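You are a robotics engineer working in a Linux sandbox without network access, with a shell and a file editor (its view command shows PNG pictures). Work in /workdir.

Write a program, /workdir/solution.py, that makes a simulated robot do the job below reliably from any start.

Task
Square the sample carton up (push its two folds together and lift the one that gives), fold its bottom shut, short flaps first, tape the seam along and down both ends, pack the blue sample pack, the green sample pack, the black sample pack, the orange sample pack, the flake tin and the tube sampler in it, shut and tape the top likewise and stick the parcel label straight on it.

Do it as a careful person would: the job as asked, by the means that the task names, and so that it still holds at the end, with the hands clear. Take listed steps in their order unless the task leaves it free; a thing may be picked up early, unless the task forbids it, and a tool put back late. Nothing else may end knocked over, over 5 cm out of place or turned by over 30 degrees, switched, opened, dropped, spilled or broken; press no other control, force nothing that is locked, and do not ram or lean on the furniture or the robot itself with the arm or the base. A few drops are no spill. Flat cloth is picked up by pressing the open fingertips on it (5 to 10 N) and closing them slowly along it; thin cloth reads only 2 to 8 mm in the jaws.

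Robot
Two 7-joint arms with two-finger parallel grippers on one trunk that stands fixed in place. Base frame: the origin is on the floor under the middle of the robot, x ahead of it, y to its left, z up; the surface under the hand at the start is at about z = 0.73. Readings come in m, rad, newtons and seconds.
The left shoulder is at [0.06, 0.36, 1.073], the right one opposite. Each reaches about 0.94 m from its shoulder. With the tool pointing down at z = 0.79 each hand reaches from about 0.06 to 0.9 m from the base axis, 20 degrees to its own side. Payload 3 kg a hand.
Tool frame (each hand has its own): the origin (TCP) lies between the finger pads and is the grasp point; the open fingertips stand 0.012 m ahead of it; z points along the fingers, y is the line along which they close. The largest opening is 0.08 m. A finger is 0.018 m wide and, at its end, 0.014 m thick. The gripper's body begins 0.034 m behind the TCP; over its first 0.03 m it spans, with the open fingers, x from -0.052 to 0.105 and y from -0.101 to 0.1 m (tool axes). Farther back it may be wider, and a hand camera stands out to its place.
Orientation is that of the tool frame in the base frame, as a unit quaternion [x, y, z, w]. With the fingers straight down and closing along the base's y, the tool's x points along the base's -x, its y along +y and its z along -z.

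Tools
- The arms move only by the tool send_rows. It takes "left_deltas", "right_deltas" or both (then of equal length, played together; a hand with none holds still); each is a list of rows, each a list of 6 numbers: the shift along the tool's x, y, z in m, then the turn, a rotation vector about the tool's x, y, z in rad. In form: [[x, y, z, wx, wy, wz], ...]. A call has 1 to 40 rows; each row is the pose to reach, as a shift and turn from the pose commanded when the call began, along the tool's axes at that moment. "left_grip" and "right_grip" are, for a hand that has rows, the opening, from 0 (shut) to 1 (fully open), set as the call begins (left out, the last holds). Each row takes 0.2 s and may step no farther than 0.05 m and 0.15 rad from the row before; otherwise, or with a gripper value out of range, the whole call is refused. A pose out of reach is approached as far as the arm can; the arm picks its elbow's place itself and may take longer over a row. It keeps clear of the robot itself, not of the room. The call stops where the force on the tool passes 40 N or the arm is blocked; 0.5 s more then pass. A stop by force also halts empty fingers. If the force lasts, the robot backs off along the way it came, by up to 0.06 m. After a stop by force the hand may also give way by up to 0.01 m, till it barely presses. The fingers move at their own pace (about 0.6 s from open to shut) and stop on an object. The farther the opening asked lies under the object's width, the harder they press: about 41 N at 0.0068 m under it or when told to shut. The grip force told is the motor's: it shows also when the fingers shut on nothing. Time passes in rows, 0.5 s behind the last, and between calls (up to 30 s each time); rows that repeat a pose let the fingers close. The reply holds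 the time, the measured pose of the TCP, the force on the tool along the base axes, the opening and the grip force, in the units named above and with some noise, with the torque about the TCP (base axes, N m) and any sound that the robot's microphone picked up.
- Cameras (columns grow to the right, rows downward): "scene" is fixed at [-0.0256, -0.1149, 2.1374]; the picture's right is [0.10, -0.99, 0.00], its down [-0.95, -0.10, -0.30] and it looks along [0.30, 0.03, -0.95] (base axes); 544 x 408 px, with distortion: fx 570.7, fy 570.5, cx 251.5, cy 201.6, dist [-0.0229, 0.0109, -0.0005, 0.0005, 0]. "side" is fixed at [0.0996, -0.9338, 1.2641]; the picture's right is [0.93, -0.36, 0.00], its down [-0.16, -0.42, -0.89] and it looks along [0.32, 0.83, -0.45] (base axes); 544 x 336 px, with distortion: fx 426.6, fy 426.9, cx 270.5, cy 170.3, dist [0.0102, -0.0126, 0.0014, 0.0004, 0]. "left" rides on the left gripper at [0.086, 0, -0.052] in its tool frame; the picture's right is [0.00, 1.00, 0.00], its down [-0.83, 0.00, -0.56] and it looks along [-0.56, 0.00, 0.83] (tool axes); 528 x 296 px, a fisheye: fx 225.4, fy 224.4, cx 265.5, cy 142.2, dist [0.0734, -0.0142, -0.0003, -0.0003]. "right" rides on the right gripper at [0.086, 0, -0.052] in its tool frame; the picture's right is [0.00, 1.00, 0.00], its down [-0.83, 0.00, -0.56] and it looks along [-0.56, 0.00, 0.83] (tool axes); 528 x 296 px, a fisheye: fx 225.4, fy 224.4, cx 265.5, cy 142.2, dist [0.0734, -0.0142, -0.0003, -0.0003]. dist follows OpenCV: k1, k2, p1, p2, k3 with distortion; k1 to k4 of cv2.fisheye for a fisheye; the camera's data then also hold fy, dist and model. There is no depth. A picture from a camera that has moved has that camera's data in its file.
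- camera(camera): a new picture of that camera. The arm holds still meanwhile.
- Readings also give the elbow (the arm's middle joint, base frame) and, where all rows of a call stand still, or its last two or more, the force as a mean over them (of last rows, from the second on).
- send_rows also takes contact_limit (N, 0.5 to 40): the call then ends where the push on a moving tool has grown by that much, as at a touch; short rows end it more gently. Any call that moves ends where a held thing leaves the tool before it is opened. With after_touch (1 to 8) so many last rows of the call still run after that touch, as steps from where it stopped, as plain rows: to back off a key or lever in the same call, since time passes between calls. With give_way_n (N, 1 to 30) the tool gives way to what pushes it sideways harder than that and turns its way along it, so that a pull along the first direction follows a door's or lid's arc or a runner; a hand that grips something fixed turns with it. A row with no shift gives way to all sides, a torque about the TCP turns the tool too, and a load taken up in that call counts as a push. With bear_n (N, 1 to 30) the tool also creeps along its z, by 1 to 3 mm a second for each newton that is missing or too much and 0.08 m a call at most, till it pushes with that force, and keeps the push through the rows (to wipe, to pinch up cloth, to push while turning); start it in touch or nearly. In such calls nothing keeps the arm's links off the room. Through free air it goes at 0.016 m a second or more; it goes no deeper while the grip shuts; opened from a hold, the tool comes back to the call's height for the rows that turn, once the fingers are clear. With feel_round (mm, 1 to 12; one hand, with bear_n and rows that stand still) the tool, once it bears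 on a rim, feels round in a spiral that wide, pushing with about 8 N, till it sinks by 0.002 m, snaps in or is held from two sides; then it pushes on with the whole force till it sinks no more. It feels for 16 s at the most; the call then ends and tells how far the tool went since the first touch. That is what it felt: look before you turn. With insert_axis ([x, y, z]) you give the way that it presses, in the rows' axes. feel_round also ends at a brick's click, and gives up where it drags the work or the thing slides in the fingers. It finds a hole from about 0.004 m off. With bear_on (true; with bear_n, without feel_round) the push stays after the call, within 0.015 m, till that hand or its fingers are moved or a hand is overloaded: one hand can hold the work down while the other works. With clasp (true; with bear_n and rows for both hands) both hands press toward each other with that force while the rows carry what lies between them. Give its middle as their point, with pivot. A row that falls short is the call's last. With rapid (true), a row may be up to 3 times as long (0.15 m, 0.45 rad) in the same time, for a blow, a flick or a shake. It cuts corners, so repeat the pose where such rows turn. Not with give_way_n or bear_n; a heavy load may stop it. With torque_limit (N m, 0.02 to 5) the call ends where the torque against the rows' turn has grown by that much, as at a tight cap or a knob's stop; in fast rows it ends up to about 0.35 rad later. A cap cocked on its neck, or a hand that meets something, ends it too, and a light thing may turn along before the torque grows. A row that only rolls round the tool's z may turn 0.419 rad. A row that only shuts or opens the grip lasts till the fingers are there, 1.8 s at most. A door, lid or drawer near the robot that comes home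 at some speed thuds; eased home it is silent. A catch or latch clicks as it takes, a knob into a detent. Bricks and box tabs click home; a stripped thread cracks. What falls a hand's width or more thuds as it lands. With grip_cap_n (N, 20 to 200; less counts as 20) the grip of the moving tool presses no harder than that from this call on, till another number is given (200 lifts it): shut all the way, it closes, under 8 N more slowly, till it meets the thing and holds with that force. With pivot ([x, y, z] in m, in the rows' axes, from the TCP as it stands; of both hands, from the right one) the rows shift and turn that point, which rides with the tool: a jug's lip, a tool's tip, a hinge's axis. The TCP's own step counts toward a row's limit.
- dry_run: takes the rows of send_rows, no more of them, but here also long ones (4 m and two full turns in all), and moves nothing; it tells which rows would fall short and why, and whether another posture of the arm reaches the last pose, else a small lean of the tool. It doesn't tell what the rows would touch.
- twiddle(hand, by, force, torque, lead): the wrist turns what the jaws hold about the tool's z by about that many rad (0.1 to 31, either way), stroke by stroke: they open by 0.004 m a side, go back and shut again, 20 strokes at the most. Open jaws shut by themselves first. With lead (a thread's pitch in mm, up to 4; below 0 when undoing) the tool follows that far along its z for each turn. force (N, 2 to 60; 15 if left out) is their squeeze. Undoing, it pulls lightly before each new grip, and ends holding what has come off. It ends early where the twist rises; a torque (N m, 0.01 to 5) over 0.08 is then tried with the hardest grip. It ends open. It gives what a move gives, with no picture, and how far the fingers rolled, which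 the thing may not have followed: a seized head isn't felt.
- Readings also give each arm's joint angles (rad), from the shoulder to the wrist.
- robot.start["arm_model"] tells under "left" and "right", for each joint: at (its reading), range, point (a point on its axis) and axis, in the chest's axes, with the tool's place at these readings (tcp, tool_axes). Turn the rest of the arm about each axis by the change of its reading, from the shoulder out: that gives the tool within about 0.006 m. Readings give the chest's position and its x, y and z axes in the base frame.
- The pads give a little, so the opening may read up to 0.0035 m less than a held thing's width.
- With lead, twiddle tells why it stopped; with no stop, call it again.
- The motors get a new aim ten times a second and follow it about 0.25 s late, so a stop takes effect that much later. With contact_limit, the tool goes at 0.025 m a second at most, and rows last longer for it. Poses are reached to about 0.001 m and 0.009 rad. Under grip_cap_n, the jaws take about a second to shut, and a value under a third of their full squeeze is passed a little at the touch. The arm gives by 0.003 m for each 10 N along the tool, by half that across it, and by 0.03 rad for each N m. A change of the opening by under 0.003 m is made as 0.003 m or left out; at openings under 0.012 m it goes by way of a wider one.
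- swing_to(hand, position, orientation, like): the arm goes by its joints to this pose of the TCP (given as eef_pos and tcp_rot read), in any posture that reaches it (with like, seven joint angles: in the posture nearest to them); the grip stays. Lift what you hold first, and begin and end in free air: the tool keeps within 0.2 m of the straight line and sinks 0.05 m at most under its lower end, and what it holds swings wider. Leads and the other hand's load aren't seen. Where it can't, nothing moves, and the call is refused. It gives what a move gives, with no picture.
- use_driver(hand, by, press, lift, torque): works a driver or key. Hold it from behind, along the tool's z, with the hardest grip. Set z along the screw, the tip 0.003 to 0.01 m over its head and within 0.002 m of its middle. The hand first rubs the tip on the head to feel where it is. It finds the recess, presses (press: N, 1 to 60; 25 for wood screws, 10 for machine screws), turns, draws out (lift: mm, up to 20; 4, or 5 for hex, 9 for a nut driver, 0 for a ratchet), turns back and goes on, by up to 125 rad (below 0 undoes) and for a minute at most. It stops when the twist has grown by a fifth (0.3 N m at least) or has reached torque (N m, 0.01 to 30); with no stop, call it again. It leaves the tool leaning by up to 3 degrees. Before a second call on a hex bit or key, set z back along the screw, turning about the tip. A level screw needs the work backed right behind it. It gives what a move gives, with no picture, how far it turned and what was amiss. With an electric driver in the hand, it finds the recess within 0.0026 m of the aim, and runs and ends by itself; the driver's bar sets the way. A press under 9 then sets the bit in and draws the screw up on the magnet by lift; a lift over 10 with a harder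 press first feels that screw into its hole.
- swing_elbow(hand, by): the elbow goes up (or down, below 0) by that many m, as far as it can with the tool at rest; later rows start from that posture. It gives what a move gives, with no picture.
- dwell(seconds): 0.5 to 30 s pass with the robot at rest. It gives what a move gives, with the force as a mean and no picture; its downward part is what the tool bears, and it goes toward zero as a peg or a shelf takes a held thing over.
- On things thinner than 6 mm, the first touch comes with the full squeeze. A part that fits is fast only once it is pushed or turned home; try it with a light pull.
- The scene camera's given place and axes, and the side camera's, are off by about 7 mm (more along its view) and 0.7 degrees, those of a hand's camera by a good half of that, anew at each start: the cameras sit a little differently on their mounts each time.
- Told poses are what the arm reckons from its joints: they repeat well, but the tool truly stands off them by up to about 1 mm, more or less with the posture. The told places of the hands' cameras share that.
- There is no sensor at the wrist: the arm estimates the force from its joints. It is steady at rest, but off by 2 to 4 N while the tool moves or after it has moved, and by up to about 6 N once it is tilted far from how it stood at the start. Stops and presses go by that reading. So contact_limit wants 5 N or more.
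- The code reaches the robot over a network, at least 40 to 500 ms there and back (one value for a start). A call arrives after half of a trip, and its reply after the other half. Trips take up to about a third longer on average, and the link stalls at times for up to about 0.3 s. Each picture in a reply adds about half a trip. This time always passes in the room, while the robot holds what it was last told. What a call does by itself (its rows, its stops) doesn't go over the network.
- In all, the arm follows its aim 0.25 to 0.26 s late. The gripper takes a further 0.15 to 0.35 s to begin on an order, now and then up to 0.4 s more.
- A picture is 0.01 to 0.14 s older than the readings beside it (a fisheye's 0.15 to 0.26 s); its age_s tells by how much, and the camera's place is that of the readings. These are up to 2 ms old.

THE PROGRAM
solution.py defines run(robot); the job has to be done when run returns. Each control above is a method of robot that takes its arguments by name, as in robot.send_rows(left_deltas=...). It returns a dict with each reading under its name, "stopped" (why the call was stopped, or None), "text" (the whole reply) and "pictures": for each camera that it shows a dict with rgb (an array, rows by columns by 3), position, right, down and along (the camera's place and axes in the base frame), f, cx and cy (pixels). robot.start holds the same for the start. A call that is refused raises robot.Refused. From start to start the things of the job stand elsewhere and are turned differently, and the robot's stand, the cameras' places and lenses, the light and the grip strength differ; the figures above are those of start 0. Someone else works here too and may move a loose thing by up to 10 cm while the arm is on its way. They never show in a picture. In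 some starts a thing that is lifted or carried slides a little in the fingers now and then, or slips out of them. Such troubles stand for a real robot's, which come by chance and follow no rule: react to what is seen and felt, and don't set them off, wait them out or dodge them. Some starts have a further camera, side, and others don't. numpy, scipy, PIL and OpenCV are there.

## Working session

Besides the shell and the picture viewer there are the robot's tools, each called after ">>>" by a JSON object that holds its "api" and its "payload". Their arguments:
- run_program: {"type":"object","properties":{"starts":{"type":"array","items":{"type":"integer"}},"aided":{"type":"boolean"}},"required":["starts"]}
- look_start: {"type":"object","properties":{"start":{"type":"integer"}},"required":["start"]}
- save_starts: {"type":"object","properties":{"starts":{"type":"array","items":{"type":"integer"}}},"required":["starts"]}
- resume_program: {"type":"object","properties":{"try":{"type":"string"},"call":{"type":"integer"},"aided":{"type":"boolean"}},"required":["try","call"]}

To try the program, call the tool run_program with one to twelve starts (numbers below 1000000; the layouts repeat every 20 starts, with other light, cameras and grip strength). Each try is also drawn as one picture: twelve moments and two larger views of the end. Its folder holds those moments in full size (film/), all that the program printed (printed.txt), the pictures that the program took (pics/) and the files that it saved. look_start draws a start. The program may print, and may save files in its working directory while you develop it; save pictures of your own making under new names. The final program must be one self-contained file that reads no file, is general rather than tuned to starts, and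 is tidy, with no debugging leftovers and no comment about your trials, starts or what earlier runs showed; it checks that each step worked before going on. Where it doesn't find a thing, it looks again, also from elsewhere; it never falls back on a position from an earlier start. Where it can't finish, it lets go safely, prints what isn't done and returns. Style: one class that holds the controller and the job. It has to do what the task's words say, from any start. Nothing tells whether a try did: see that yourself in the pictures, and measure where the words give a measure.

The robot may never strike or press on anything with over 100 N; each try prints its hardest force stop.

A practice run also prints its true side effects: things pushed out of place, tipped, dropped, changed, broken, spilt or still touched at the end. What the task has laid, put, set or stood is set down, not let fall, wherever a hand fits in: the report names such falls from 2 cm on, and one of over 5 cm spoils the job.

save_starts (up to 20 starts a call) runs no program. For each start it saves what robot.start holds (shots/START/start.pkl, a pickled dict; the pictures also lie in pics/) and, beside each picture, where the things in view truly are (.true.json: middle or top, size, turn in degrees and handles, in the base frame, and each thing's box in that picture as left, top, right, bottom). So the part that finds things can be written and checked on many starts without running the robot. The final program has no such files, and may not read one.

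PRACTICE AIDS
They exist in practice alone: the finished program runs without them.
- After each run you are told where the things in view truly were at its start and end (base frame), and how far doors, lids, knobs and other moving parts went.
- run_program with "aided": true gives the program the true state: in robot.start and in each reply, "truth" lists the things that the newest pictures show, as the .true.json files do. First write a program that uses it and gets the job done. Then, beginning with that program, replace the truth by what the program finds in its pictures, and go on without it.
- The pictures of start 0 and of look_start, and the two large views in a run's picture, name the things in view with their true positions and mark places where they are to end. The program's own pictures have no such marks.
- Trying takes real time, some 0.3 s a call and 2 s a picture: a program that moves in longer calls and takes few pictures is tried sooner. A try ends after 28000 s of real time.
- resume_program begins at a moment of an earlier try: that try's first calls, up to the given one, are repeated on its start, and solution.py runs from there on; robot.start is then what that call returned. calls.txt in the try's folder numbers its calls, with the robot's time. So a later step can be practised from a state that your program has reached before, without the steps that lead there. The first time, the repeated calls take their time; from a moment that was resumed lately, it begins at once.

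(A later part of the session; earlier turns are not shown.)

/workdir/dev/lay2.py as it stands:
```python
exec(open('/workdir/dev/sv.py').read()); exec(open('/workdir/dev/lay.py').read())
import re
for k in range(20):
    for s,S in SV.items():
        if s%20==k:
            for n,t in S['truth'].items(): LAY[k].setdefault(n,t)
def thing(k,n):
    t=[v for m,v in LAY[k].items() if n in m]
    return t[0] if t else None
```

```bash
cd /workdir; cat src/p0b_ways.py; cat src/p1_move.py
```

```text
def beside(rim, out, points):
    """A hand at one side of the carton: its tips' distance from the middle, their height over the rim, its lean."""
    return [at_tips(rim + out * reach + Z * height, lean(out, tilt, out)) for reach, height, tilt in points]


def astride(rim, out, points):
    return {'left': beside(rim, out, points), 'right': beside(rim, -out, points)}


def spreading(half, count):
    """Points that bend a flap outward from within, by so many of the steps that lay it flat."""
    steps = ((-0.025, 0.11), (-0.025, 0.062), (0.01, 0.055), (0.035, 0.04), (0.05, 0.02), (0.055, 0), (0.05, -0.01))
    return [(half + reach, height, 20) for reach, height in steps[:count]]


def closing(half, outside, tilt):
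    """Points that push a flap upright from outside and then fold it flat."""
    points = [(half + outside, 0.12, 0), (half + outside, 0.035, 0), (half + min(outside, 0.03), 0.045, 0)]
    for angle, radius in ((0, 0.056), (15, 0.06), (30, 0.06), (45, 0.053), (60, 0.045), (75, 0.045), (94, 0.045)):
        sine, cosine = np.sin(np.radians(angle)), np.cos(np.radians(angle))
        points.append((half - radius * sine + 0.013 * cosine, 0.004 + radius * cosine + 0.006 * sine, min(angle, tilt)))
    return points


def holder_plan(rim, along, across):
    """The left hand, open, comes down on both short flaps, while the right one keeps its flap down by the hinge."""
    axes = frame(-Z, across)
    return {'left': [at_tips(rim + along * ahead + across * 0.035 + Z * height, axes)
                     for ahead, height in ((0.03, 0.11), (0.014, 0.06), (0.012, 0.03), (0.006, 0))],
            'right': beside(rim - across * 0.02, -along, [(0.098, 0.008, 40)]) * 4}


def pressing(point, toward, tilt, camera):
    """A hand that comes down to press on a point, leaning to one side, with its camera on that side (1) or not (-1)."""
    return [at_tips(point + Z * height, lean(toward, tilt, toward * camera)) for height in (0.1, 0.012)]


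def stroke(rim, along, points):
    """The right hand with the tape gun: the roller's place along the seam, its height over the rim, the gun's pitch."""
    way = []
    for ahead, height, pitch in points:
        gun = spin(np.cross(Z, along), pitch) @ np.column_stack([along, Z, np.cross(along, Z)])
        way.append((rim + along * ahead + Z * height + gun @ (GRIP - ROLLER), gun @ frame(-Z, -X)))
    return way


def far_end_plan(rim, along, turn, tilt, camera):
    return {'left': pressing(rim - along * 0.075, spin(Z, turn) @ along, tilt, camera)[1:] * 3,
            'right': stroke(rim, along, ((0.145, -0.06, 89), (0.131, 0.01, 85), (0.09, 0.013, 76)))}


def near_end_plan(rim, along, turn, tilt, camera):
    point = rim + along * 0.07 + np.cross(Z, along) * 0.03
    return {'left': pressing(point, spin(Z, turn) @ along, tilt, camera)[1:] * 3,
            'right': stroke(rim, along, ((-0.09, 0.013, 45), (-0.14, -0.06, 42), (-0.131, -0.06, 51)))}


def clasp_pose(point, out, up, tilt):
    """A hand whose open fingertips stand on the wall that faces out, leaning about their edge toward up."""
    axes = frame(-out * np.cos(np.radians(tilt)) - up * np.sin(np.radians(tilt)), -up)
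    edge = 0.009 * np.sign(tilt)
    return point + up * edge - axes @ vec(-edge, 0, TIP), axes


def turn_over_plan(foot, along, quarter, midway):
    """Both hands clasp the carton between two walls, swing it round to the azimuth midway, roll it over and swing back."""
    half, depth = (vec(LENGTH, WIDTH) / 2 + CARD)[::-1 if quarter % 180 else 1]
    azimuth = bearing(along) + quarter
    swing = wrap(midway - azimuth)
    steps = [(0, CLASP, 0), (0, CLASP + 0.02, 0)]
    for angle in range(0, 181, 15):
        cosine, sine = np.cos(np.radians(angle)), np.sin(np.radians(angle))
        lowest = max(CLASP * cosine, (CLASP - WALL - FLAP) * cosine) + depth * sine
        steps.append((angle, max(lowest + 0.02, 0.19 * min(angle, 180 - angle, 60) / 60), swing))
    steps += [(180, WALL + FLAP - CLASP + lift, 0) for lift in (0.025, CARD)]
    return {hand: [clasp_pose(foot + Z * height + heading(azimuth + turn) * half * side, heading(azimuth + turn) * side,
                              spin(heading(azimuth + turn), angle) @ Z, 35 * np.clip((90 - angle) / 70, -1, 1))
                   for angle, height, turn in steps] for hand, side in zip(HANDS, (1, -1))}


def stand_up_plan(lying, foot, along, hand, slant, camera, flip):
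    """A hand pinches the lying carton by its upper bottom flap, tips it upright and sets it down at foot."""
    run = heading(lying[2])
    axis, corner = np.cross(Z, run), np.radians(lying[3])
    middle = vec(*lying[:2], TABLE + CARD) + (run * np.cos(corner) + Z * np.sin(corner)) * WIDTH / 2
    tip = 2 * middle - vec(*lying[:2], TABLE + CARD / 2) - axis * (WALL / 2 + FLAP)
    pinch = (tip + axis * 0.013, frame(spin(Z, slant) @ axis, run * camera))
    yaw = wrap(bearing(along) - lying[2] + flip)
    way = [shifted(pinch, -axis * 0.035 + Z * 0.1), shifted(pinch, -axis * 0.035), pinch]
    for tipped, height, part in ((0, 0.11, 0), (30, 0.17, 0), (60, 0.19, 0.2), (90, 0.18, 0.5), (90, 0.16, 1), (90, 0.1315, 1)):
        place = middle + (foot - middle) * part
        way.append(carried(pinch, middle, spin(Z, yaw * part) @ spin(run, -tipped), vec(*place[:2], TABLE + height) - middle))
    return {hand: way}


def grasp_axes(camera):
    """A hand over one of the goods, its camera raised so far that it clears the carton's wall later."""
    return lean(-camera, 15, camera)


def packing_way(floor, out, camera, size, level):
    """A hand lowers a thing on the stack at one end of the carton, leaning so that it clears that end."""
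    tilt = spin(np.cross(out, Z), 18 if level < 0.04 else 10)
    place = floor + out * 0.012 + Z * (level + 0.004) + tilt @ (out * size[1] / 2 + Z * (size[2] - BITE))
    pose = at_tips(place, tilt @ grasp_axes(camera))
    return [shifted(pose, -out * 0.015 + Z * (0.22 - level)), shifted(pose, -out * 0.005 + Z * 0.025), pose]


class Packer:
    """The controller of the two arms, and the job that they do."""

    def __init__(self, robot):
        self.robot = robot
        self.reading = dict(robot.start)
        self.aim = {hand: self.pose(hand) for hand in HANDS}
        chest, axes = np.array(robot.start['chest position']), np.array(robot.start['chest axes'])
        self.arms = {hand: dict(at=np.array(model['at']), range=np.array(model['range']),
                                point=chest + model['point'] @ axes, axis=unit(model['axis'] @ axes),
                                tcp=chest + model['tcp'] @ axes, tool=(model['tool_axes'] @ axes).T)
                     for hand, model in robot.start['arm_model'].items() if hand in HANDS}
        self.mount = {hand: np.zeros(6) for hand in HANDS}
        self.table_hue = {}
        self.things = {'table': level_block(0.6, 0, 0, TABLE - 0.1, (2, 3, 0.1))[None]}
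        self.places = {}

    # ------------------------------------------------------------------ readings

    def pose(self, hand):
        return vec(*self.reading[hand + '_eef_pos']), Rotation.from_quat(self.reading[hand + '_tcp_rot']).as_matrix()

    def force(self, hand):
        return vec(*self.reading[hand + '_ft_force'])

    def opening(self, hand):
        return self.reading[hand + '_opening']

    def joints(self, hand):
        return vec(*self.reading[hand + '_joint angles'])

    def call(self, control, **arguments):
        reply = getattr(self.robot, control)(**arguments)
        self.reading.update(reply)
        return reply

    # ------------------------------------------------------------------ planning

    def forward(self, hand, postures):
        """For each posture: the tool's place and axes, and a point on each joint's axis with that axis."""
        arm = self.arms[hand]
        turn, shift, points, lines = np.tile(np.eye(3), (len(postures), 1, 1)), np.zeros((len(postures), 3)), [], []
        for point, axis, angle in zip(arm['point'], arm['axis'], (postures - arm['at']).T[..., None, None]):
            cross = np.cross(np.eye(3), axis)
            points.append(turn @ point + shift)
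            lines.append(turn @ axis)
            turn = turn @ (np.eye(3) + np.sin(angle) * cross + (1 - np.cos(angle)) * (cross @ cross))
            shift = points[-1] - turn @ point
        return turn @ arm['tcp'] + shift, turn @ arm['tool'], np.stack(points, 1), np.stack(lines, 1)

    def solve(self, hand, places, axes, postures, rounds):
        """Postures near the given ones that reach the poses with the elbow up, and their room to the joints' ends."""
        low, high = self.arms[hand]['range'].T
        for remaining in range(rounds, 0, -1):
            at, turned, points, lines = self.forward(hand, postures)
            miss = np.c_[places - at, 0.15 * np.cross(turned, axes, axis=1).sum(2)]
            slopes = np.concatenate([np.cross(lines, at[:, None] - points), 0.3 * lines], 2)
            ease = -0.3 * ((2 * postures - low - high) / (high - low)) ** 7
            ease[:, :3] += np.cross(lines[:, :3], points[:, 3:4] - points[:, :3])[..., 2]
            ease *= remaining > 3
            rest = miss[..., None] - slopes.transpose(0, 2, 1) @ ease[..., None]
            change = ease + (slopes @ np.linalg.solve(slopes.transpose(0, 2, 1) @ slopes + 1e-4 * np.eye(6), rest))[..., 0]
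            change *= np.minimum(1, 0.4 / (np.abs(change).max(1, keepdims=True) + 1e-9))
            postures = np.clip(postures + change, low, high)
        reached = (np.linalg.norm(miss, axis=1) < 0.002) & ((turned * axes).sum((1, 2)) > 2.9)
        return postures, np.where(reached, np.minimum(postures - low, high - postures).min(1), -1)

    def balls(self, hand, postures):
        """Middles of the balls that fill the hand and the arm; the last is the elbow."""
        at, turned, points, lines = self.forward(hand, postures)
        wrist, forearm = points[:, 5], lines[:, 4] * ((points[:, 4] - points[:, 3]) * lines[:, 4]).sum(1, keepdims=True)
        links = [wrist + lines[:, 5] * aside for aside in (-0.05, 0, 0.05)]
        links += [wrist - forearm * part for part in (0.2, 0.4, 0.6, 0.8)] + [points[:, 2] * 0.6 + points[:, 1] * 0.4, points[:, 3]]
        return np.concatenate([at[:, None] + HAND_BALLS[:, :3] @ turned.transpose(0, 2, 1), np.stack(links, 1)], 1)

    def clearance(self, points):
        """How far each point is from the nearest of the things that stand around."""
        blocks = np.concatenate(list(self.things.values()))
        beyond = np.abs(np.einsum('bij,...bj->...bi', blocks[:, 1:4], points[..., None, :] - blocks[:, 0])) - blocks[:, 4]
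        return np.linalg.norm(np.maximum(beyond, 0), axis=-1).min(-1)

    def rate(self, hand, ways, seeds=SEEDS):
        """For each way of a hand: how much room it leaves, the posture to begin in, and the track of the balls."""
        postures, room, firsts, tracks = np.tile(seeds, (len(ways), 1)), np.inf, None, []
        for poses in zip(*ways):
            places, axes = (np.repeat(part, len(seeds), 0) for part in zip(*poses))
            postures, slack = self.solve(hand, places, axes, postures, 12 if tracks else 30)
            firsts = postures if firsts is None else firsts
            tracks.append(self.balls(hand, postures))
            gap = (self.clearance(tracks[-1]) - RADII).min(1)
            room = np.minimum.reduce([room + 0 * gap, np.where(slack < 0.02, -2, slack / 0.3), gap / 0.03 + 0.3,
                                      (tracks[-1][:, -1, 2] - 1.05) / 0.1])
        effort = np.abs(firsts - self.joints(hand)).sum(1)
        best = (np.minimum(room, 1) - 0.01 * effort).reshape(len(ways), -1).argmax(1) + np.arange(len(ways)) * len(seeds)
        return np.minimum(room[best], 1), firsts[best], np.array(tracks)[:, best]

    def rate_plans(self, plans, from_here=False, alone=False):
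        """The room that each plan, a way for one hand or both, leaves to joints' ends, things and the other arm."""
        rooms, postures = [], {}
        tracks = {hand: self.balls(hand, self.joints(hand)[None])[None] for hand in HANDS}
        for hand in plans[0]:
            seeds = self.joints(hand)[None] if from_here else SEEDS
            room, postures[hand], tracks[hand] = self.rate(hand, [plan[hand] for plan in plans], seeds)
            rooms.append(room)
        if not alone or len(postures) == 2:
            for left, right in zip(*np.broadcast_arrays(tracks['left'], tracks['right'])):
                gaps = np.linalg.norm(left[:, :, None] - right[:, None], axis=3) - RADII - RADII[:, None]
                rooms.append(gaps.min((1, 2)) / 0.03 + 0.5)
        return np.min(rooms, 0), postures

    def choose(self, build, variants, alone=True):
        """The variant whose plan leaves most room; of those that leave enough, the first."""
        variants = list(variants)
        room = self.rate_plans([build(*variant) for variant in variants], alone=alone)[0]
        best = (np.minimum(room, 0.8) - 0.1 * np.linspace(0, 1, len(room))).argmax()
        if room[best] < -0.5:
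            raise RuntimeError('it is out of reach')
        return variants[best]

    # ------------------------------------------------------------------ moving

    def move(self, plan, grip=None, step=0.045, turn=0.14, rest=0, **options):
        """Take one hand or both through their poses. Tells whether a touch ended it."""
        rows = filled({hand: [self.aim[hand], *way] + [way[-1]] * rest for hand, way in plan.items()}, step, turn)
        grips = grip if isinstance(grip, dict) else dict.fromkeys(plan, grip)
        options.update({hand + '_grip': float(width / 0.08) for hand, width in grips.items() if width is not None})
        for first in range(0, len(rows[next(iter(plan))]), 40):
            for hand, way in portion(rows, first, first + 40).items():
                place, axes = self.aim[hand]
                options[hand + '_deltas'] = [np.r_[(p - place) @ axes, rotvec(axes.T @ a)].tolist() for p, a in way]
            reply = self.call('send_rows', **options)
            short = 'out of reach' in reply['text']
            for hand, way in portion(rows, first, first + 40).items():
                self.aim[hand] = self.pose(hand) if short or reply['stopped'] or 'bear_n' in options else way[-1]
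            if reply['stopped'] and 'contact_limit' in options and 'passed its limit' not in reply['stopped']:
                return True
            if short or reply['stopped']:
                raise RuntimeError(reply['stopped'] or 'a pose was out of reach')
        return False

    def shift(self, hand, by, **options):
        return self.move({hand: [shifted(self.aim[hand], by)]}, **options)

    def squeeze(self, hand, width):
        self.move({hand: [self.aim[hand]]}, grip=width, rest=5)
        return self.opening(hand)

    def bear(self, hand, force):
        """Press along the fingers with this force, and go on doing so."""
        self.move({hand: [self.aim[hand]]}, rest=11, bear_n=force, bear_on=True)

    def swing(self, hand, pose, posture):
        self.call('swing_to', hand=hand, position=pose[0].tolist(), like=posture.tolist(),
                  orientation=Rotation.from_matrix(pose[1]).as_quat().tolist())
        self.aim[hand] = self.pose(hand)

    def glide(self, plan, grip=None):
        """Go straight to where a plan begins, if all of it can be done from there."""
        route = filled({hand: [self.aim[hand], way[0]] for hand, way in plan.items()}, 0.08, 0.3)
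        rest = filled(plan, 0.2, 0.5)
        best = self.rate_plans([plan], alone=True)[0][0]
        if self.rate_plans([{hand: route[hand] + rest[hand] for hand in plan}], from_here=True)[0][0] < min(0.4, best - 0.1):
            return False
        self.move(route, grip)
        return True

    def rise(self, hand):
        place, axes = self.aim[hand]
        if place[2] < CLEAR - 0.02:
            self.glide({hand: [(vec(*place[:2], CLEAR), axes)]})

    def park(self, hand):
        home = {hand: [(vec(0.42, 0, 1.1) + OUTWARD[hand] * 0.5, frame(-Z, -X))]}
        if np.linalg.norm(self.aim[hand][0] - home[hand][0][0]) > 0.02:
            self.rise(hand)
            if not self.glide(home):
                self.swing(hand, home[hand][0], self.rate_plans([home])[1][hand][0])

    def approach(self, plan, grip=None, holding=()):
        """Bring the hands through free air to where a plan begins. Hands that are holding stay."""
        if not self.glide(plan, grip):
            idle = [hand for hand in HANDS if hand not in plan and hand not in holding]
            for hand in idle + list(plan)[1:]:
                self.park(hand)
            if not (idle and self.glide(plan, grip)):
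                for hand, way in plan.items():
                    high = vec(*way[0][0][:2], max(way[0][0][2], CLEAR))
                    ways = [[(high + OUTWARD[hand] * aside, way[0][1]), *way] for aside in (0.1, 0)]
                    room, postures, _ = self.rate(hand, ways)
                    pick = int(room[0] < min(room[1], 0.3))
                    self.rise(hand)
                    self.swing(hand, ways[pick][0], postures[pick])
                self.move(portion(plan, 0, 1), grip)
        self.aim.update({hand: self.pose(hand) for hand in plan})
```

```bash
cd /workdir; cat src/p2_see.py; cat src/p3_find.py; cat src/p4_job.py; cat dev/pl.py
```

```text
    # ------------------------------------------------------------------ seeing

    def read_picture(self, name, picture):
        """A picture with its colours told from the table top's, and a mask of what is free to see."""
        rgb = cv2.GaussianBlur(picture['rgb'].astype(np.float32), (0, 0), 0.6)
        log = np.log(rgb + 8)
        hue = np.dstack([log[..., 0] - log[..., 1], log[..., 2] - log[..., 1]])
        rows, columns = np.indices(hue.shape[:2])
        free = np.ones(hue.shape[:2], bool)
        if name in HANDS:
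            aside, below = np.abs(columns - picture['cx']), rows - picture['cy']
            fingers = (below > 0.26 * picture['f']) & (aside > (self.opening(name) - 0.01) * 4.8 * picture['f'])
            free = ~fingers & (np.hypot(aside, below) < 1.12 * picture['f'])
        green = free & (np.abs(hue - (-0.16, -0.11)) < (0.11, 0.13)).all(2) & (rgb[..., 1] > 45)
        if green.mean() > 0.06 or name not in self.table_hue:
            self.table_hue[name] = np.median(hue[green], 0) if green.any() else vec(-0.16, -0.11)
        level = np.median(rgb[..., 1][green]) if green.any() else 110
        return dict(picture, name=name, free=free, hue=(hue - self.table_hue[name]).astype(np.float32),
                    light=log[..., 1] - np.float32(np.log(level + 8)))

    def camera_pose(self, view, mount=None):
        """A camera's place and axes, put right by what is known of how it sits on its mount."""
        mount = self.mount.get(view['name'], np.zeros(6)) if mount is None else mount
        axes = np.column_stack([view['right'], view['down'], view['along']])
        return view['position'] + axes @ mount[:3], axes @ Rotation.from_rotvec(mount[3:]).as_matrix()

    def project(self, view, points, mount=None):
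        eye, axes = self.camera_pose(view, mount)
        x, y, z = np.moveaxis((points - eye) @ axes, -1, 0)
        k = view['dist']
        if view.get('model') == 'fisheye':
            radius = np.hypot(x, y) + 1e-12
            angle = np.minimum(np.arctan2(radius, z), 1.5)
            scale = angle * np.polyval([*k[3::-1], 1], angle ** 2) / radius
        else:
            z = np.maximum(z, 0.01)
            scale = np.polyval([k[1], k[0], 1], (x * x + y * y) / z ** 2) / z
        return np.stack([view['cx'] + view['f'] * x * scale, view['cy'] + view['fy'] * y * scale], -1)

    @staticmethod
    def sample(image, pixels):
        flat = pixels.reshape(-1, pixels.shape[-2], 2).astype(np.float32)
        values = cv2.remap(image.astype(np.float32), flat, None, cv2.INTER_LINEAR)
        return values.reshape(pixels.shape[:-1] + image.shape[2:])

    def values_at(self, views, measure, points):
        """A measure of the pictures at points in the room, and whether any picture shows them."""
        total = seen = 0
        for view in views:
            pixels = self.project(view, points)
            free = self.sample(view['free'], pixels) > 0.99
            total, seen = total + free * self.sample(measure(view), pixels), seen + free
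        return total / np.maximum(seen, 1), seen > 0

    @staticmethod
    def hued(view, hue, spread):
        return np.exp(-((view['hue'] - np.float32(hue)) ** 2).sum(2) / (2 * spread ** 2))

    def brown(self, view):
        """1 on card, wood and all that is redder, 0 on the table top."""
        return np.clip(view['hue'] @ vec(*CARD_HUE) / (vec(*CARD_HUE) ** 2).sum(), 0, 1.2)

    def search(self, views, measure, height, size, around, reach, yaws, step=0.003, rim=0.012):
        """The place and turn at which a level rectangle holds most of a measure, and its rim least."""
        span = np.arange(0, reach + np.hypot(*size[:2]) / 2 + rim, step)
        span = np.r_[-span[:0:-1], span]
        grid = np.stack(np.broadcast_arrays(around[0] + span, around[1] + span[:, None], height), -1)
        values, seen = self.values_at(views, measure, grid)
        layers = np.dstack([values * seen, seen]).astype(np.float32)
        inner = tuple(2 * int(s / step / 2) + 1 for s in size[:2])
        outer = tuple(n + 2 * int(round(rim / step)) for n in inner)
        middle, best = len(span) // 2, (-np.inf, None)
        for yaw in yaws:
            turned = cv2.warpAffine(layers, cv2.getRotationMatrix2D((middle, middle), yaw, 1), layers.shape[:2])
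            inside = cv2.boxFilter(turned, -1, inner, normalize=False)
            border = cv2.boxFilter(turned, -1, outer, normalize=False) - inside
            score = inside[..., 0] / np.prod(inner) - border[..., 0] / np.maximum(border[..., 1], 1)
            score[np.hypot(span, span[:, None]) > reach] = -np.inf
            row, column = np.unravel_index(score.argmax(), score.shape)
            if score[row, column] > best[0]:
                place = around[:2] + (heading(yaw) * span[column] + heading(yaw + 90) * span[row])[:2]
                best = (score[row, column], vec(*place, yaw))
        return best

    def outline_points(self, view, blocks, mount, spacing):
        """Points on the blocks' outline in a view: block, place in it, pixel, and the way out there."""
        owners, places, runs = [], [], []
        for owner, halves in enumerate(blocks[:, 4]):
            for axis in np.flatnonzero(halves > spacing / 2):
                count = int(2 * halves[axis] / spacing)
                edge = [(t, a, b) for t in (2 * np.arange(count) + 1) / count - 1 for a in (-1, 1) for b in (-1, 1)]
                places.append(np.roll(edge, axis, 1))
                owners += [owner] * len(edge)
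                runs += [blocks[owner, 1 + axis]] * len(edge)
        owners, places, runs = np.array(owners), np.vstack(places), np.array(runs)
        points = self.block_points(blocks, owners, places)
        eye = self.camera_pose(view, mount)[0]
        aside = np.cross(unit(points - eye), runs)
        slanted = np.linalg.norm(aside, axis=1) > 0.3
        aside = unit(aside + 1e-9)
        one, other = (meets(eye, points + aside * gap - eye, blocks) for gap in (0.0002, -0.0002))
        aside *= np.where(one, -1, 1)[:, None]
        keep = slanted & (one != other) & ~meets(eye, points + aside * 0.007 - eye, blocks)
        pixels, ahead, beside = (self.project(view, (points + shift)[keep], mount)
                                 for shift in (0, runs * 0.001, aside * 0.001))
        out = unit(ahead - pixels + 1e-12) @ [[0, 1], [-1, 0]]
        out *= np.sign(((beside - pixels) * out).sum(1, keepdims=True))
        return owners[keep], places[keep], pixels, out

    @staticmethod
    def block_points(blocks, owners, places):
        return blocks[owners, 0] + np.einsum('ni,nij->nj', places * blocks[owners, 4], blocks[owners, 1:4])

    def edge_offsets(self, view, image, pixels, out, reach):
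        """How far out from each pixel the image steps down, how high the step is, and if it can be seen."""
        offsets = np.arange(-reach - 2, reach + 2.01, 0.5)
        lines = pixels[:, None] + offsets[:, None] * out[:, None]
        sideways = (out @ [[0, 1], [-1, 0]])[:, None]
        profile, bright = (np.mean([self.sample(layer, lines + sideways * s) for s in (-1.2, 0, 1.2)], 0)
                           for layer in (image, np.exp(view['light'])))
        free = self.sample(view['free'], lines).min(1) > 0.99
        steps, sharp = (sum(line[:, 4 - k:-4 - k] - line[:, 4 + k:len(offsets) - 4 + k] for k in (1, 2, 3, 4)) / 4
                        for line in (profile, profile * bright))
        offsets = offsets[4:-4]
        peak = (steps * np.exp(-(offsets / reach) ** 2 / 2)).argmax(1)
        near = np.abs(offsets - offsets[peak, None]) < 1.6
        # Hue alone puts an edge too far toward its darker side; weighted by brightness it does not.
        weights = near * (np.maximum(sharp - 0.6 * (sharp * near).max(1, keepdims=True), 0) + 1e-6)
        return weights @ offsets / weights.sum(1), (steps * near).max(1), free

    def fit(self, views, measure, shape, start, spread, reaches=(8, 5, 3, 2), spacing=0.008, calibrate=False):
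        """Fit the outline of shape(*values) to the edges of a measure of the pictures.

        Gives the values, and the share of the outline in view that lies on such an edge.
        With calibrate, the cameras' seats on their mounts are fitted too.
        """
        names = sorted({view['name'] for view in views})
        count = len(start)
        prior = np.concatenate([start] + [np.zeros(6) if calibrate else self.mount[name] for name in names])
        spread = np.r_[spread, [0.003, 0.003, 0.007, 0.006, 0.006, 0.006] * len(names) * calibrate]
        values, images, share = prior.copy(), [measure(view) for view in views], 0

        def mount(view, trial):
            return trial[count:].reshape(-1, 6)[names.index(view['name'])]

        for reach in reaches:
            blocks, found, shown = shape(*values[:count]), [], 0
            for view, image in zip(views, images):
                owners, places, pixels, out = self.outline_points(view, blocks, mount(view, values), spacing)
                if len(owners):
                    offsets, heights, free = self.edge_offsets(view, image, pixels, out, reach)
                    good = free & (heights > 0.2)
                    shown += free.sum()
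                    found.append((view, owners[good], places[good], (pixels + offsets[:, None] * out)[good], out[good]))
            if sum(len(entry[1]) for entry in found) < 6:
                return values[:count], 0

            def misses(trial):
                blocks = shape(*trial[:count])
                return np.concatenate([((self.project(view, self.block_points(blocks, owners, places), mount(view, trial))
                                         - edge) * out).sum(1) for view, owners, places, edge, out in found])

            miss = misses(values)
            nudges = np.eye(len(spread), len(values)) * spread[:, None] * 0.01
            slopes = np.column_stack([misses(values + nudge) - miss for nudge in nudges]) * 100
            away, change = (values - prior)[:len(spread)] / spread, np.zeros(len(spread))
            for width in np.geomspace(reach, max(reach / 5, 0.5), 6):
                weighted = slopes.T / (1 + ((miss + slopes @ change) / width) ** 2) ** 2
                change = -np.linalg.solve(weighted @ slopes + np.eye(len(spread)), weighted @ miss + away)
            values[:len(spread)] += change * spread
            share = (np.abs(miss + slopes @ change) < 1.2).sum() / max(shown, 1)
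        if calibrate:
            self.mount.update(zip(names, values[count:].reshape(-1, 6)))
        return values[:count], share


    def seek(self, views, measure, shape, start, reach, turns, step=0.01):
        """Shift and turn shape(x, y, yaw, ...) to where a measure is highest within its outline and lowest without."""
        span = np.arange(-reach, reach + 1e-6, step)
        shifts = np.array([(x, y, 0) for x in span for y in span if np.hypot(x, y) <= reach + 1e-6])
        scores = np.zeros((len(turns), len(shifts)))
        for view, (row, turn) in product(views, enumerate(turns)):
            blocks = shape(*start[:2], start[2] + turn, *start[3:])
            owners, places, _, out = self.outline_points(view, blocks, None, 0.025)
            if len(owners):
                pixels = self.project(view, self.block_points(blocks, owners, places) + shifts[:, None])
                for gap in (-6, -2.5, 2.5, 6):
                    free = self.sample(view['free'], pixels + out * gap) * self.sample(view['free'], pixels - out * gap)
                    scores[row] -= np.sign(gap) * (free * self.sample(measure(view), pixels + out * gap)).mean(1)
        row, column = np.unravel_index(scores.argmax(), scores.shape)
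        return start + np.r_[shifts[column, :2], turns[row], np.zeros(len(start) - 3)]

    # ------------------------------------------------------------------ finding things

    def foreign(self, view):
        """1 on whatever has neither the table top's colour nor that of wood and card."""
        return 1 - np.maximum(self.hued(view, CARD_HUE, 0.13), self.hued(view, (0, 0), 0.07))

    def red(self, view):
        return np.clip((view['hue'][..., 0] - 0.45) / 0.3, 0, 1) * np.clip((view['hue'][..., 1] + 0.35) / 0.2, 0, 1)

    def white(self, view):
        return np.clip(view['light'] / 0.4, 0, 1.2) * self.hued(view, WHITE_HUE, 0.2)

    def goods_colour(self, view, hue):
        if hue is None:
            return np.clip(-(view['light'] + 0.35) / 0.4, 0, 1) * self.hued(view, WHITE_HUE, 0.17)
        if hue == WHITE_HUE:
            return self.white(view)
        size = np.linalg.norm(hue)
        along, aside = view['hue'] @ (vec(*hue) / size), view['hue'] @ (vec(-hue[1], hue[0]) / size)
        least = max(vec(*CARD_HUE) @ hue / size + 0.05, 0.1)
        return np.clip((along - least) / 0.15, 0, 1) * np.exp(-(aside / 0.2) ** 2 / 2)

    def picture(self, hand):
        return self.read_picture(hand, self.call('camera', camera=hand)['pictures'][hand])

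    def look(self, targets, azimuths, tilt, distance, holding=()):
        """Views of a target for each hand that has one, from the first side that is well within reach."""
        def build(*sides):
            return {hand: [viewpoint(targets[hand], side, tilt, distance)] for hand, side in zip(targets, sides)}

        self.approach(build(*self.choose(build, azimuths, alone=not holding)), 0.08, holding)
        return [self.picture(hand) for hand in targets]

    def find_flat_carton(self, views, around, reach):
        """Middle of the lower long wall and the turn toward the fold that gives, or None."""
        size = (LENGTH + WIDTH + CARD, WALL + 2 * FLAP)
        score, (x, y, yaw) = self.search(views, self.brown, TABLE + 0.008, size, around, reach, range(0, 180, 3), 0.005, 0.015)
        if score < 0.45:
            return None
        # The slit between the upper flaps lies nearer to the fold that stays.
        slits = np.array([[[vec(x, y, TABLE + 0.008) + spin(Z, yaw + turn) @ (along, across, 0)
                            for across in np.r_[-0.12:-0.06:0.005, 0.06:0.12:0.005]]
                           for along in np.arange(-0.05, -0.02, 0.001)] for turn in (0, 180)])
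        light = self.values_at(views, lambda view: view['light'], slits)[0].mean(2)
        yaw += 180 * (light.min(1) - np.median(light, 1)).argmin()
        return vec(*(vec(x, y, 0) - heading(yaw) * WIDTH / 2)[:2], wrap(yaw), 2)

    def find_goods(self, views, item, around, reach, foot=TABLE + BOARD):
        """Place and turn of one of the goods, or None."""
        name, size, hue = item

        def colour(view):
            return self.goods_colour(view, hue) + self.red(view) * {'flake tin': -2, 'tube sampler': 2}.get(name, 0)

        score, guess = self.search(views, lambda view: (self.foreign(view) + colour(view)) / 2,
                                   foot + size[2], size, around, reach, range(0, 180, 5), rim=0.009)
        place, share = self.fit(views, self.foreign, lambda *pose: level_block(*pose, foot, size)[None],
                                guess, (0.005, 0.005, 4), (4, 3, 2), spacing=0.005)
        return place, score, share

    def find_gun(self, views, around, reach):
        """Place of the red disc on the tape gun's roll and the gun's turn, or None."""
        score, guess = self.search(views, self.red, GUN_LEVEL + 0.023, (0.055, 0.055), around, reach, (0,), rim=0.02)
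        guess = self.seek(views, self.red, gun_blocks, guess, 0.005, range(-180, 180, 6), 0.005)
        place, share = self.fit(views, self.red, gun_blocks, guess, (0.01, 0.01, 5), (6, 4, 3, 2), spacing=0.006)
        return place, score, share

    def find_label(self, views, around, reach):
        """Place of the label's middle and its turn, or None."""
        score, guess = self.search(views, self.white, TABLE + FEEDER, LABEL, around, reach, range(-45, 46, 3))
        place, share = self.fit(views, self.white, lambda *pose: level_block(*pose, TABLE + FEEDER, (*LABEL, 0.0004))[None],
                                guess, (0.005, 0.005, 4), (4, 3, 2), spacing=0.005)
        return place, score, share

    def find_leaflet(self, views, around):
        guess = self.seek(views, self.white, leaflet_blocks, vec(*around[:2], 0), 0.2, range(-20, 21, 4), 0.0125)
        return self.fit(views, self.white, leaflet_blocks, guess, (0.02, 0.02, 5), (6, 4, 3), spacing=0.015)

    # ------------------------------------------------------------------ the job

    def choose_station(self, lying):
        """Where the carton is to stand and how it is turned, so that every later step is within reach."""
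        def stages(foot, along):
            across, rims = np.cross(Z, along), (foot + Z * LOW_RIM, foot + Z * HIGH_RIM)
            yield [{'right': far_end_plan(rims[0], along, 180, 12, 1)['right'] + near_end_plan(rims[0], along, 90, 25, 1)['right']}]
            for rim, outside in zip(rims, (0.058, 0.028)):
                points = closing(LENGTH / 2, outside, 15)
                yield [{hand: astride(rim, along * side, [points[1], points[-1]])[hand]
                        + holder_plan(rim, along * side, across * other)[hand][-1:] for hand in HANDS}
                       for side, other in product((1, -1), repeat=2)]
            yield [turn_over_plan(foot, along, *clasp) for clasp in CLASPS]
            for rim in rims:
                points = spreading(WIDTH / 2, 7)[::6] + closing(WIDTH / 2, 0.088, 30)[1::8]
                yield [astride(rim, across * side, points) for side in (1, -1)]
                yield [far_end_plan(rim, along, *hold) for hold in FAR_END_HOLDS]
                yield [near_end_plan(rim, along, *hold) for hold in NEAR_END_HOLDS]
            for side in (1, -1):
                yield [{'left': packing_way(foot + Z * 2 * CARD, along * side, across * other, PACK, 0)} for other in (1, -1)]
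            yield [stand_up_plan(lying, foot, along, *pinch) for pinch in PINCHES if pinch[0] == 'right']

        feet = [vec(x, y, TABLE) for x in self.edge + np.arange(0.085, 0.23, 0.025) for y in lying[1] + np.arange(-0.15, 0.2, 0.025)]
        ring = np.array([heading(angle) * 0.147 + Z * 0.035 for angle in range(0, 360, 10)])
        stations = [(foot, heading(yaw)) for foot in feet if self.clearance(foot + ring).min() > 0.005 for yaw in range(-10, 111, 10)]
        plans, room, log = [stages(*station) for station in stations], np.ones(len(stations)), []
        kept = np.arange(len(stations))
        while (options := [next(plans[index], None) for index in kept])[0]:
            rooms = self.rate_plans(sum(options, []), alone=True)[0].reshape(len(kept), -1).max(1)
            room[kept] = np.minimum(room[kept], rooms) + 0.02 * rooms
            log.append(dict(zip(kept, rooms)))
            kept = kept[np.argsort(-room[kept])][:max(8, int(min(len(kept) * 0.6, (room[kept] > 0.1).sum())))]
        self.log = [(stations[k][0][:2], round(bearing(stations[k][1])), [l[k] for l in log]) for k in kept], len(stations)
        return stations[kept[0]]
import pickle,numpy as np,time,os
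_g={}; exec(open('/workdir/dev/lay2.py').read(),_g); LAY,thing,SV=_g['LAY'],_g['thing'],_g['SV']
parts=[f for f in sorted(os.listdir('/workdir/src')) if f.endswith('.py')]
exec(compile(''.join(open('/workdir/src/'+f).read() for f in parts),'src','exec'))
np.set_printoptions(precision=3,suppress=True,linewidth=220)
class FakeRobot:
    def __init__(s,k): s.start=pickle.load(open(f'/workdir/shots/{k}/start.pkl','rb'))
def fake(k):
    f=Packer(FakeRobot(k)); r=vec(*LAY[k]['sample carton']['centre'][:2],0.73)
    if k==4: r=vec(0.437,0,0.73)
    b=thing(k,'board') or dict(centre=r+vec(-0.01,0.255,0),yaw=-90); bc=vec(*b['centre'][:2],0.73)
    l=thing(k,'leaflet') or dict(centre=vec(bc[0]+0.305,r[1],0),yaw=-90); d=heading(l['yaw']+90); up=unit(d*0.135+Z*0.265)
    f.things['leaflet']=block(vec(*l['centre'][:2],0.8625)-d*0.029,(heading(l['yaw']),np.cross(up,heading(l['yaw'])),up),(0.42,0.004,0.297))[None]
    f.things['goods']=level_block(*bc[:2],b['yaw'],0.73,(0.22,0.33,0.038))[None]
    g=thing(k,'gun') or dict(handles=[r+vec(-0.085,-0.36,0)],yaw=0); h=vec(*g['handles'][0][:2],0.756); ex=heading(g['yaw']); ey=np.cross(Z,ex)
    f.things['gun']=np.array([level_block(*(h+ex*0.13+ey*0.026)[:2],g['yaw']+a,0.73,(0.102,0.06,0.055)) for a in(0,60,120)]+[level_block(*(h+ex*0.09)[:2],g['yaw'],0.73,(0.3,0.04,0.045))])
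    t=thing(k,'label'); f.things['feeder']=level_block(t['centre'][0]+0.02,t['centre'][1],0,0.73,(0.14,0.12,0.075))[None]
    return f,bc,h
def fm(r): return ' '.join('   .' if v<-1.5 else '%4.1f'%v for v in r)
```

```bash
cd /workdir; ls runs | tail -20; cat dev/base.py
```

```text
027_start6
028_start6
029_start6
030_start6
031_start6
032_start6
033_start0
033_start9
034_start12
034_start13
034_start17
034_start4
034_start5
034_start8
035_start6
036_start6
037_start6
038_start6
039_start6
040_start6
import numpy as np, cv2, json, pickle, time
from scipy.spatial.transform import Rotation as Rot
np.set_printoptions(precision=4, suppress=True, linewidth=200)
X,Y,Z=np.eye(3)
def V(*a): return np.array(a,float)
def unit(v):
    v=np.asarray(v,float); return v/np.linalg.norm(v)
def rot(axis,deg): return Rot.from_rotvec(unit(axis)*np.radians(deg)).as_matrix()
def rv(R): return Rot.from_matrix(R).as_rotvec()
def frame(z,x=None,y=None):
    z=unit(z)
    if x is not None:
        x=np.asarray(x,float); x=unit(x-z*(x@z)); y=np.cross(z,x)
    else:
        y=np.asarray(y,float); y=unit(y-z*(y@z)); x=np.cross(y,z)
    return np.column_stack([x,y,z])
DOWN=frame(-Z,x=-X)
CAM_P=V(0.086,0,-0.052); CAM_R=np.column_stack([[0,1,0],[-0.828,0,-0.5607],[-0.5607,0,0.828]])
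class B:
    def __init__(s,robot):
        s.r=robot; s.last=robot.start; s.cmd={}; s.n=0; s.truth={}
        for h in('left','right'): s.sync(h)
        s.take(robot.start)
    def take(s,o):
        s.last={**s.last,**o}
        odd=[l for l in o.get('text','').split('\n') if l and not l.startswith(('t:','left_','right_','chest','taken','right joints','left joints','truth','stops so far'))]
        if odd: print('   !',' / '.join(odd)[:260])
        for t in (o.get('truth') or []):
            if isinstance(t,dict): s.truth[t['name']]=t
        return o
    def pose(s,h): return np.array(s.last[h+'_eef_pos']),Rot.from_quat(s.last[h+'_tcp_rot']).as_matrix()
    def force(s,h): return np.array(s.last[h+'_ft_force'])
    def sync(s,h): s.cmd[h]=s.pose(h)
    def path(s,h,way,step,turn):
        p,R=s.cmd[h]; out=[]
        for p1,R1 in way:
            p1=p if p1 is None else np.asarray(p1,float); R1=R if R1 is None else R1
            w=rv(R.T@R1); n=max(1,int(np.ceil(max(np.linalg.norm(p1-p)/step,np.linalg.norm(w)/turn)-1e-9)))
            out+=[(p+(p1-p)*k/n,R@Rot.from_rotvec(w*k/n).as_matrix()) for k in range(1,n+1)]
            p,R=p1,R1
        return out
    def play(s,paths,grips={},**kw):
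        n=max(len(p) for p in paths.values())
        paths={h:p+[p[-1]]*(n-len(p)) for h,p in paths.items()}
        for i in range(0,n,40):
            a=dict(kw)
            for h,P in paths.items():
                p0,R0=s.cmd[h]
                a[h+'_deltas']=[[*map(float,R0.T@(p-p0)),*map(float,rv(R0.T@R))] for p,R in P[i:i+40]]
                if grips.get(h) is not None: a[h+'_grip']=float(grips[h])
            o=s.take(s.r.send_rows(**a))
            if 'out of reach' in o['text']:
                raise RuntimeError('short '+o['text'][-300:])
            if o['stopped'] or 'bear_n' in kw or 'give_way_n' in kw:
                for h in paths: s.sync(h)
                if o['stopped']:
                    return o
            else:
                for h,P in paths.items(): s.cmd[h]=P[i:i+40][-1]
        return o
    def go(s,h,p=None,R=None,grip=None,step=0.04,turn=0.13,hold=0,**kw):
        P=s.path(h,[(p,R)],step,turn); return s.play({h:P+[P[-1]]*hold},{h:grip},**kw)
    def way(s,h,way,grip=None,step=0.04,turn=0.13,hold=0,**kw):
        P=s.path(h,way,step,turn); return s.play({h:P+[P[-1]]*hold},{h:grip},**kw)
    def both(s,wl,wr,gl=None,gr=None,step=0.04,turn=0.13,hold=0,**kw):
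        P={'left':s.path('left',wl,step,turn),'right':s.path('right',wr,step,turn)}
        n=max(map(len,P.values()))+hold
        return s.play({h:p+[p[-1]]*(n-len(p)) for h,p in P.items()},{'left':gl,'right':gr},**kw)
    def grip(s,h,g,n=4,**kw): return s.play({h:[s.cmd[h]]*n},{h:g},**kw)
    def swing(s,h,p,R,**kw):
        o=s.take(s.r.swing_to(hand=h,position=[float(v) for v in p],orientation=[float(v) for v in Rot.from_matrix(R).as_quat()],**kw)); s.sync(h); return o
    def campose(s,eye,target,down):
        z=unit(np.subtract(target,eye)); C=frame(z,y=down); R=C@CAM_R.T
        u,_,vt=np.linalg.svd(R); R=u@vt
        return np.asarray(eye)-R@CAM_P,R
    def pic(s,c,name=None):
        o=s.take(s.r.camera(camera=c)); p=o['pictures'][c]; s.n+=1
        pickle.dump({'pic':p,'read':{k:v for k,v in s.last.items() if k not in('pictures','text')}},open(f'p_{name or s.n}.pkl','wb'))
        cv2.imwrite(f'p_{name or s.n}.png',p['rgb'][...,::-1]); return p
    def rep(s,tag,hs=('left','right')):
        print(tag,'t=%.1f'%s.last['t'],*[f"| {h[0]} p{s.pose(h)[0]} err{(s.pose(h)[0]-s.cmd[h][0])*1000} {np.degrees(np.linalg.norm(rv(s.pose(h)[1].T@s.cmd[h][1]))):.1f}d F{s.force(h)} o{s.last[h+'_opening']:.4f}" for h in hs])
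    def tr(s,*keys):
        print('  TR',[(n.replace('sample carton','c'),t.get('now',None) if 'now' in t else (t.get('centre',t.get('top')),t.get('yaw'),t.get('tilt'))) for n,t in s.truth.items() if any(k in n for k in keys)])
    def T(s,name):
        for t in s.last.get('truth') or []:
            if t['name']==name or t['name']=='sample carton '+name: return t
    def ang(s):
        return ' '.join('%s=%.0f'%(''.join(w[0] if w!='bottom' and w!='back' else w[:2] for w in t['name'].split()[2:]),t['now']) for t in sorted(s.last.get('truth') or [],key=lambda t:t['name']) if 'now' in t)

    def box(s):
        c=s.T('sample carton'); w=s.T('back wall')
        return c,w
```

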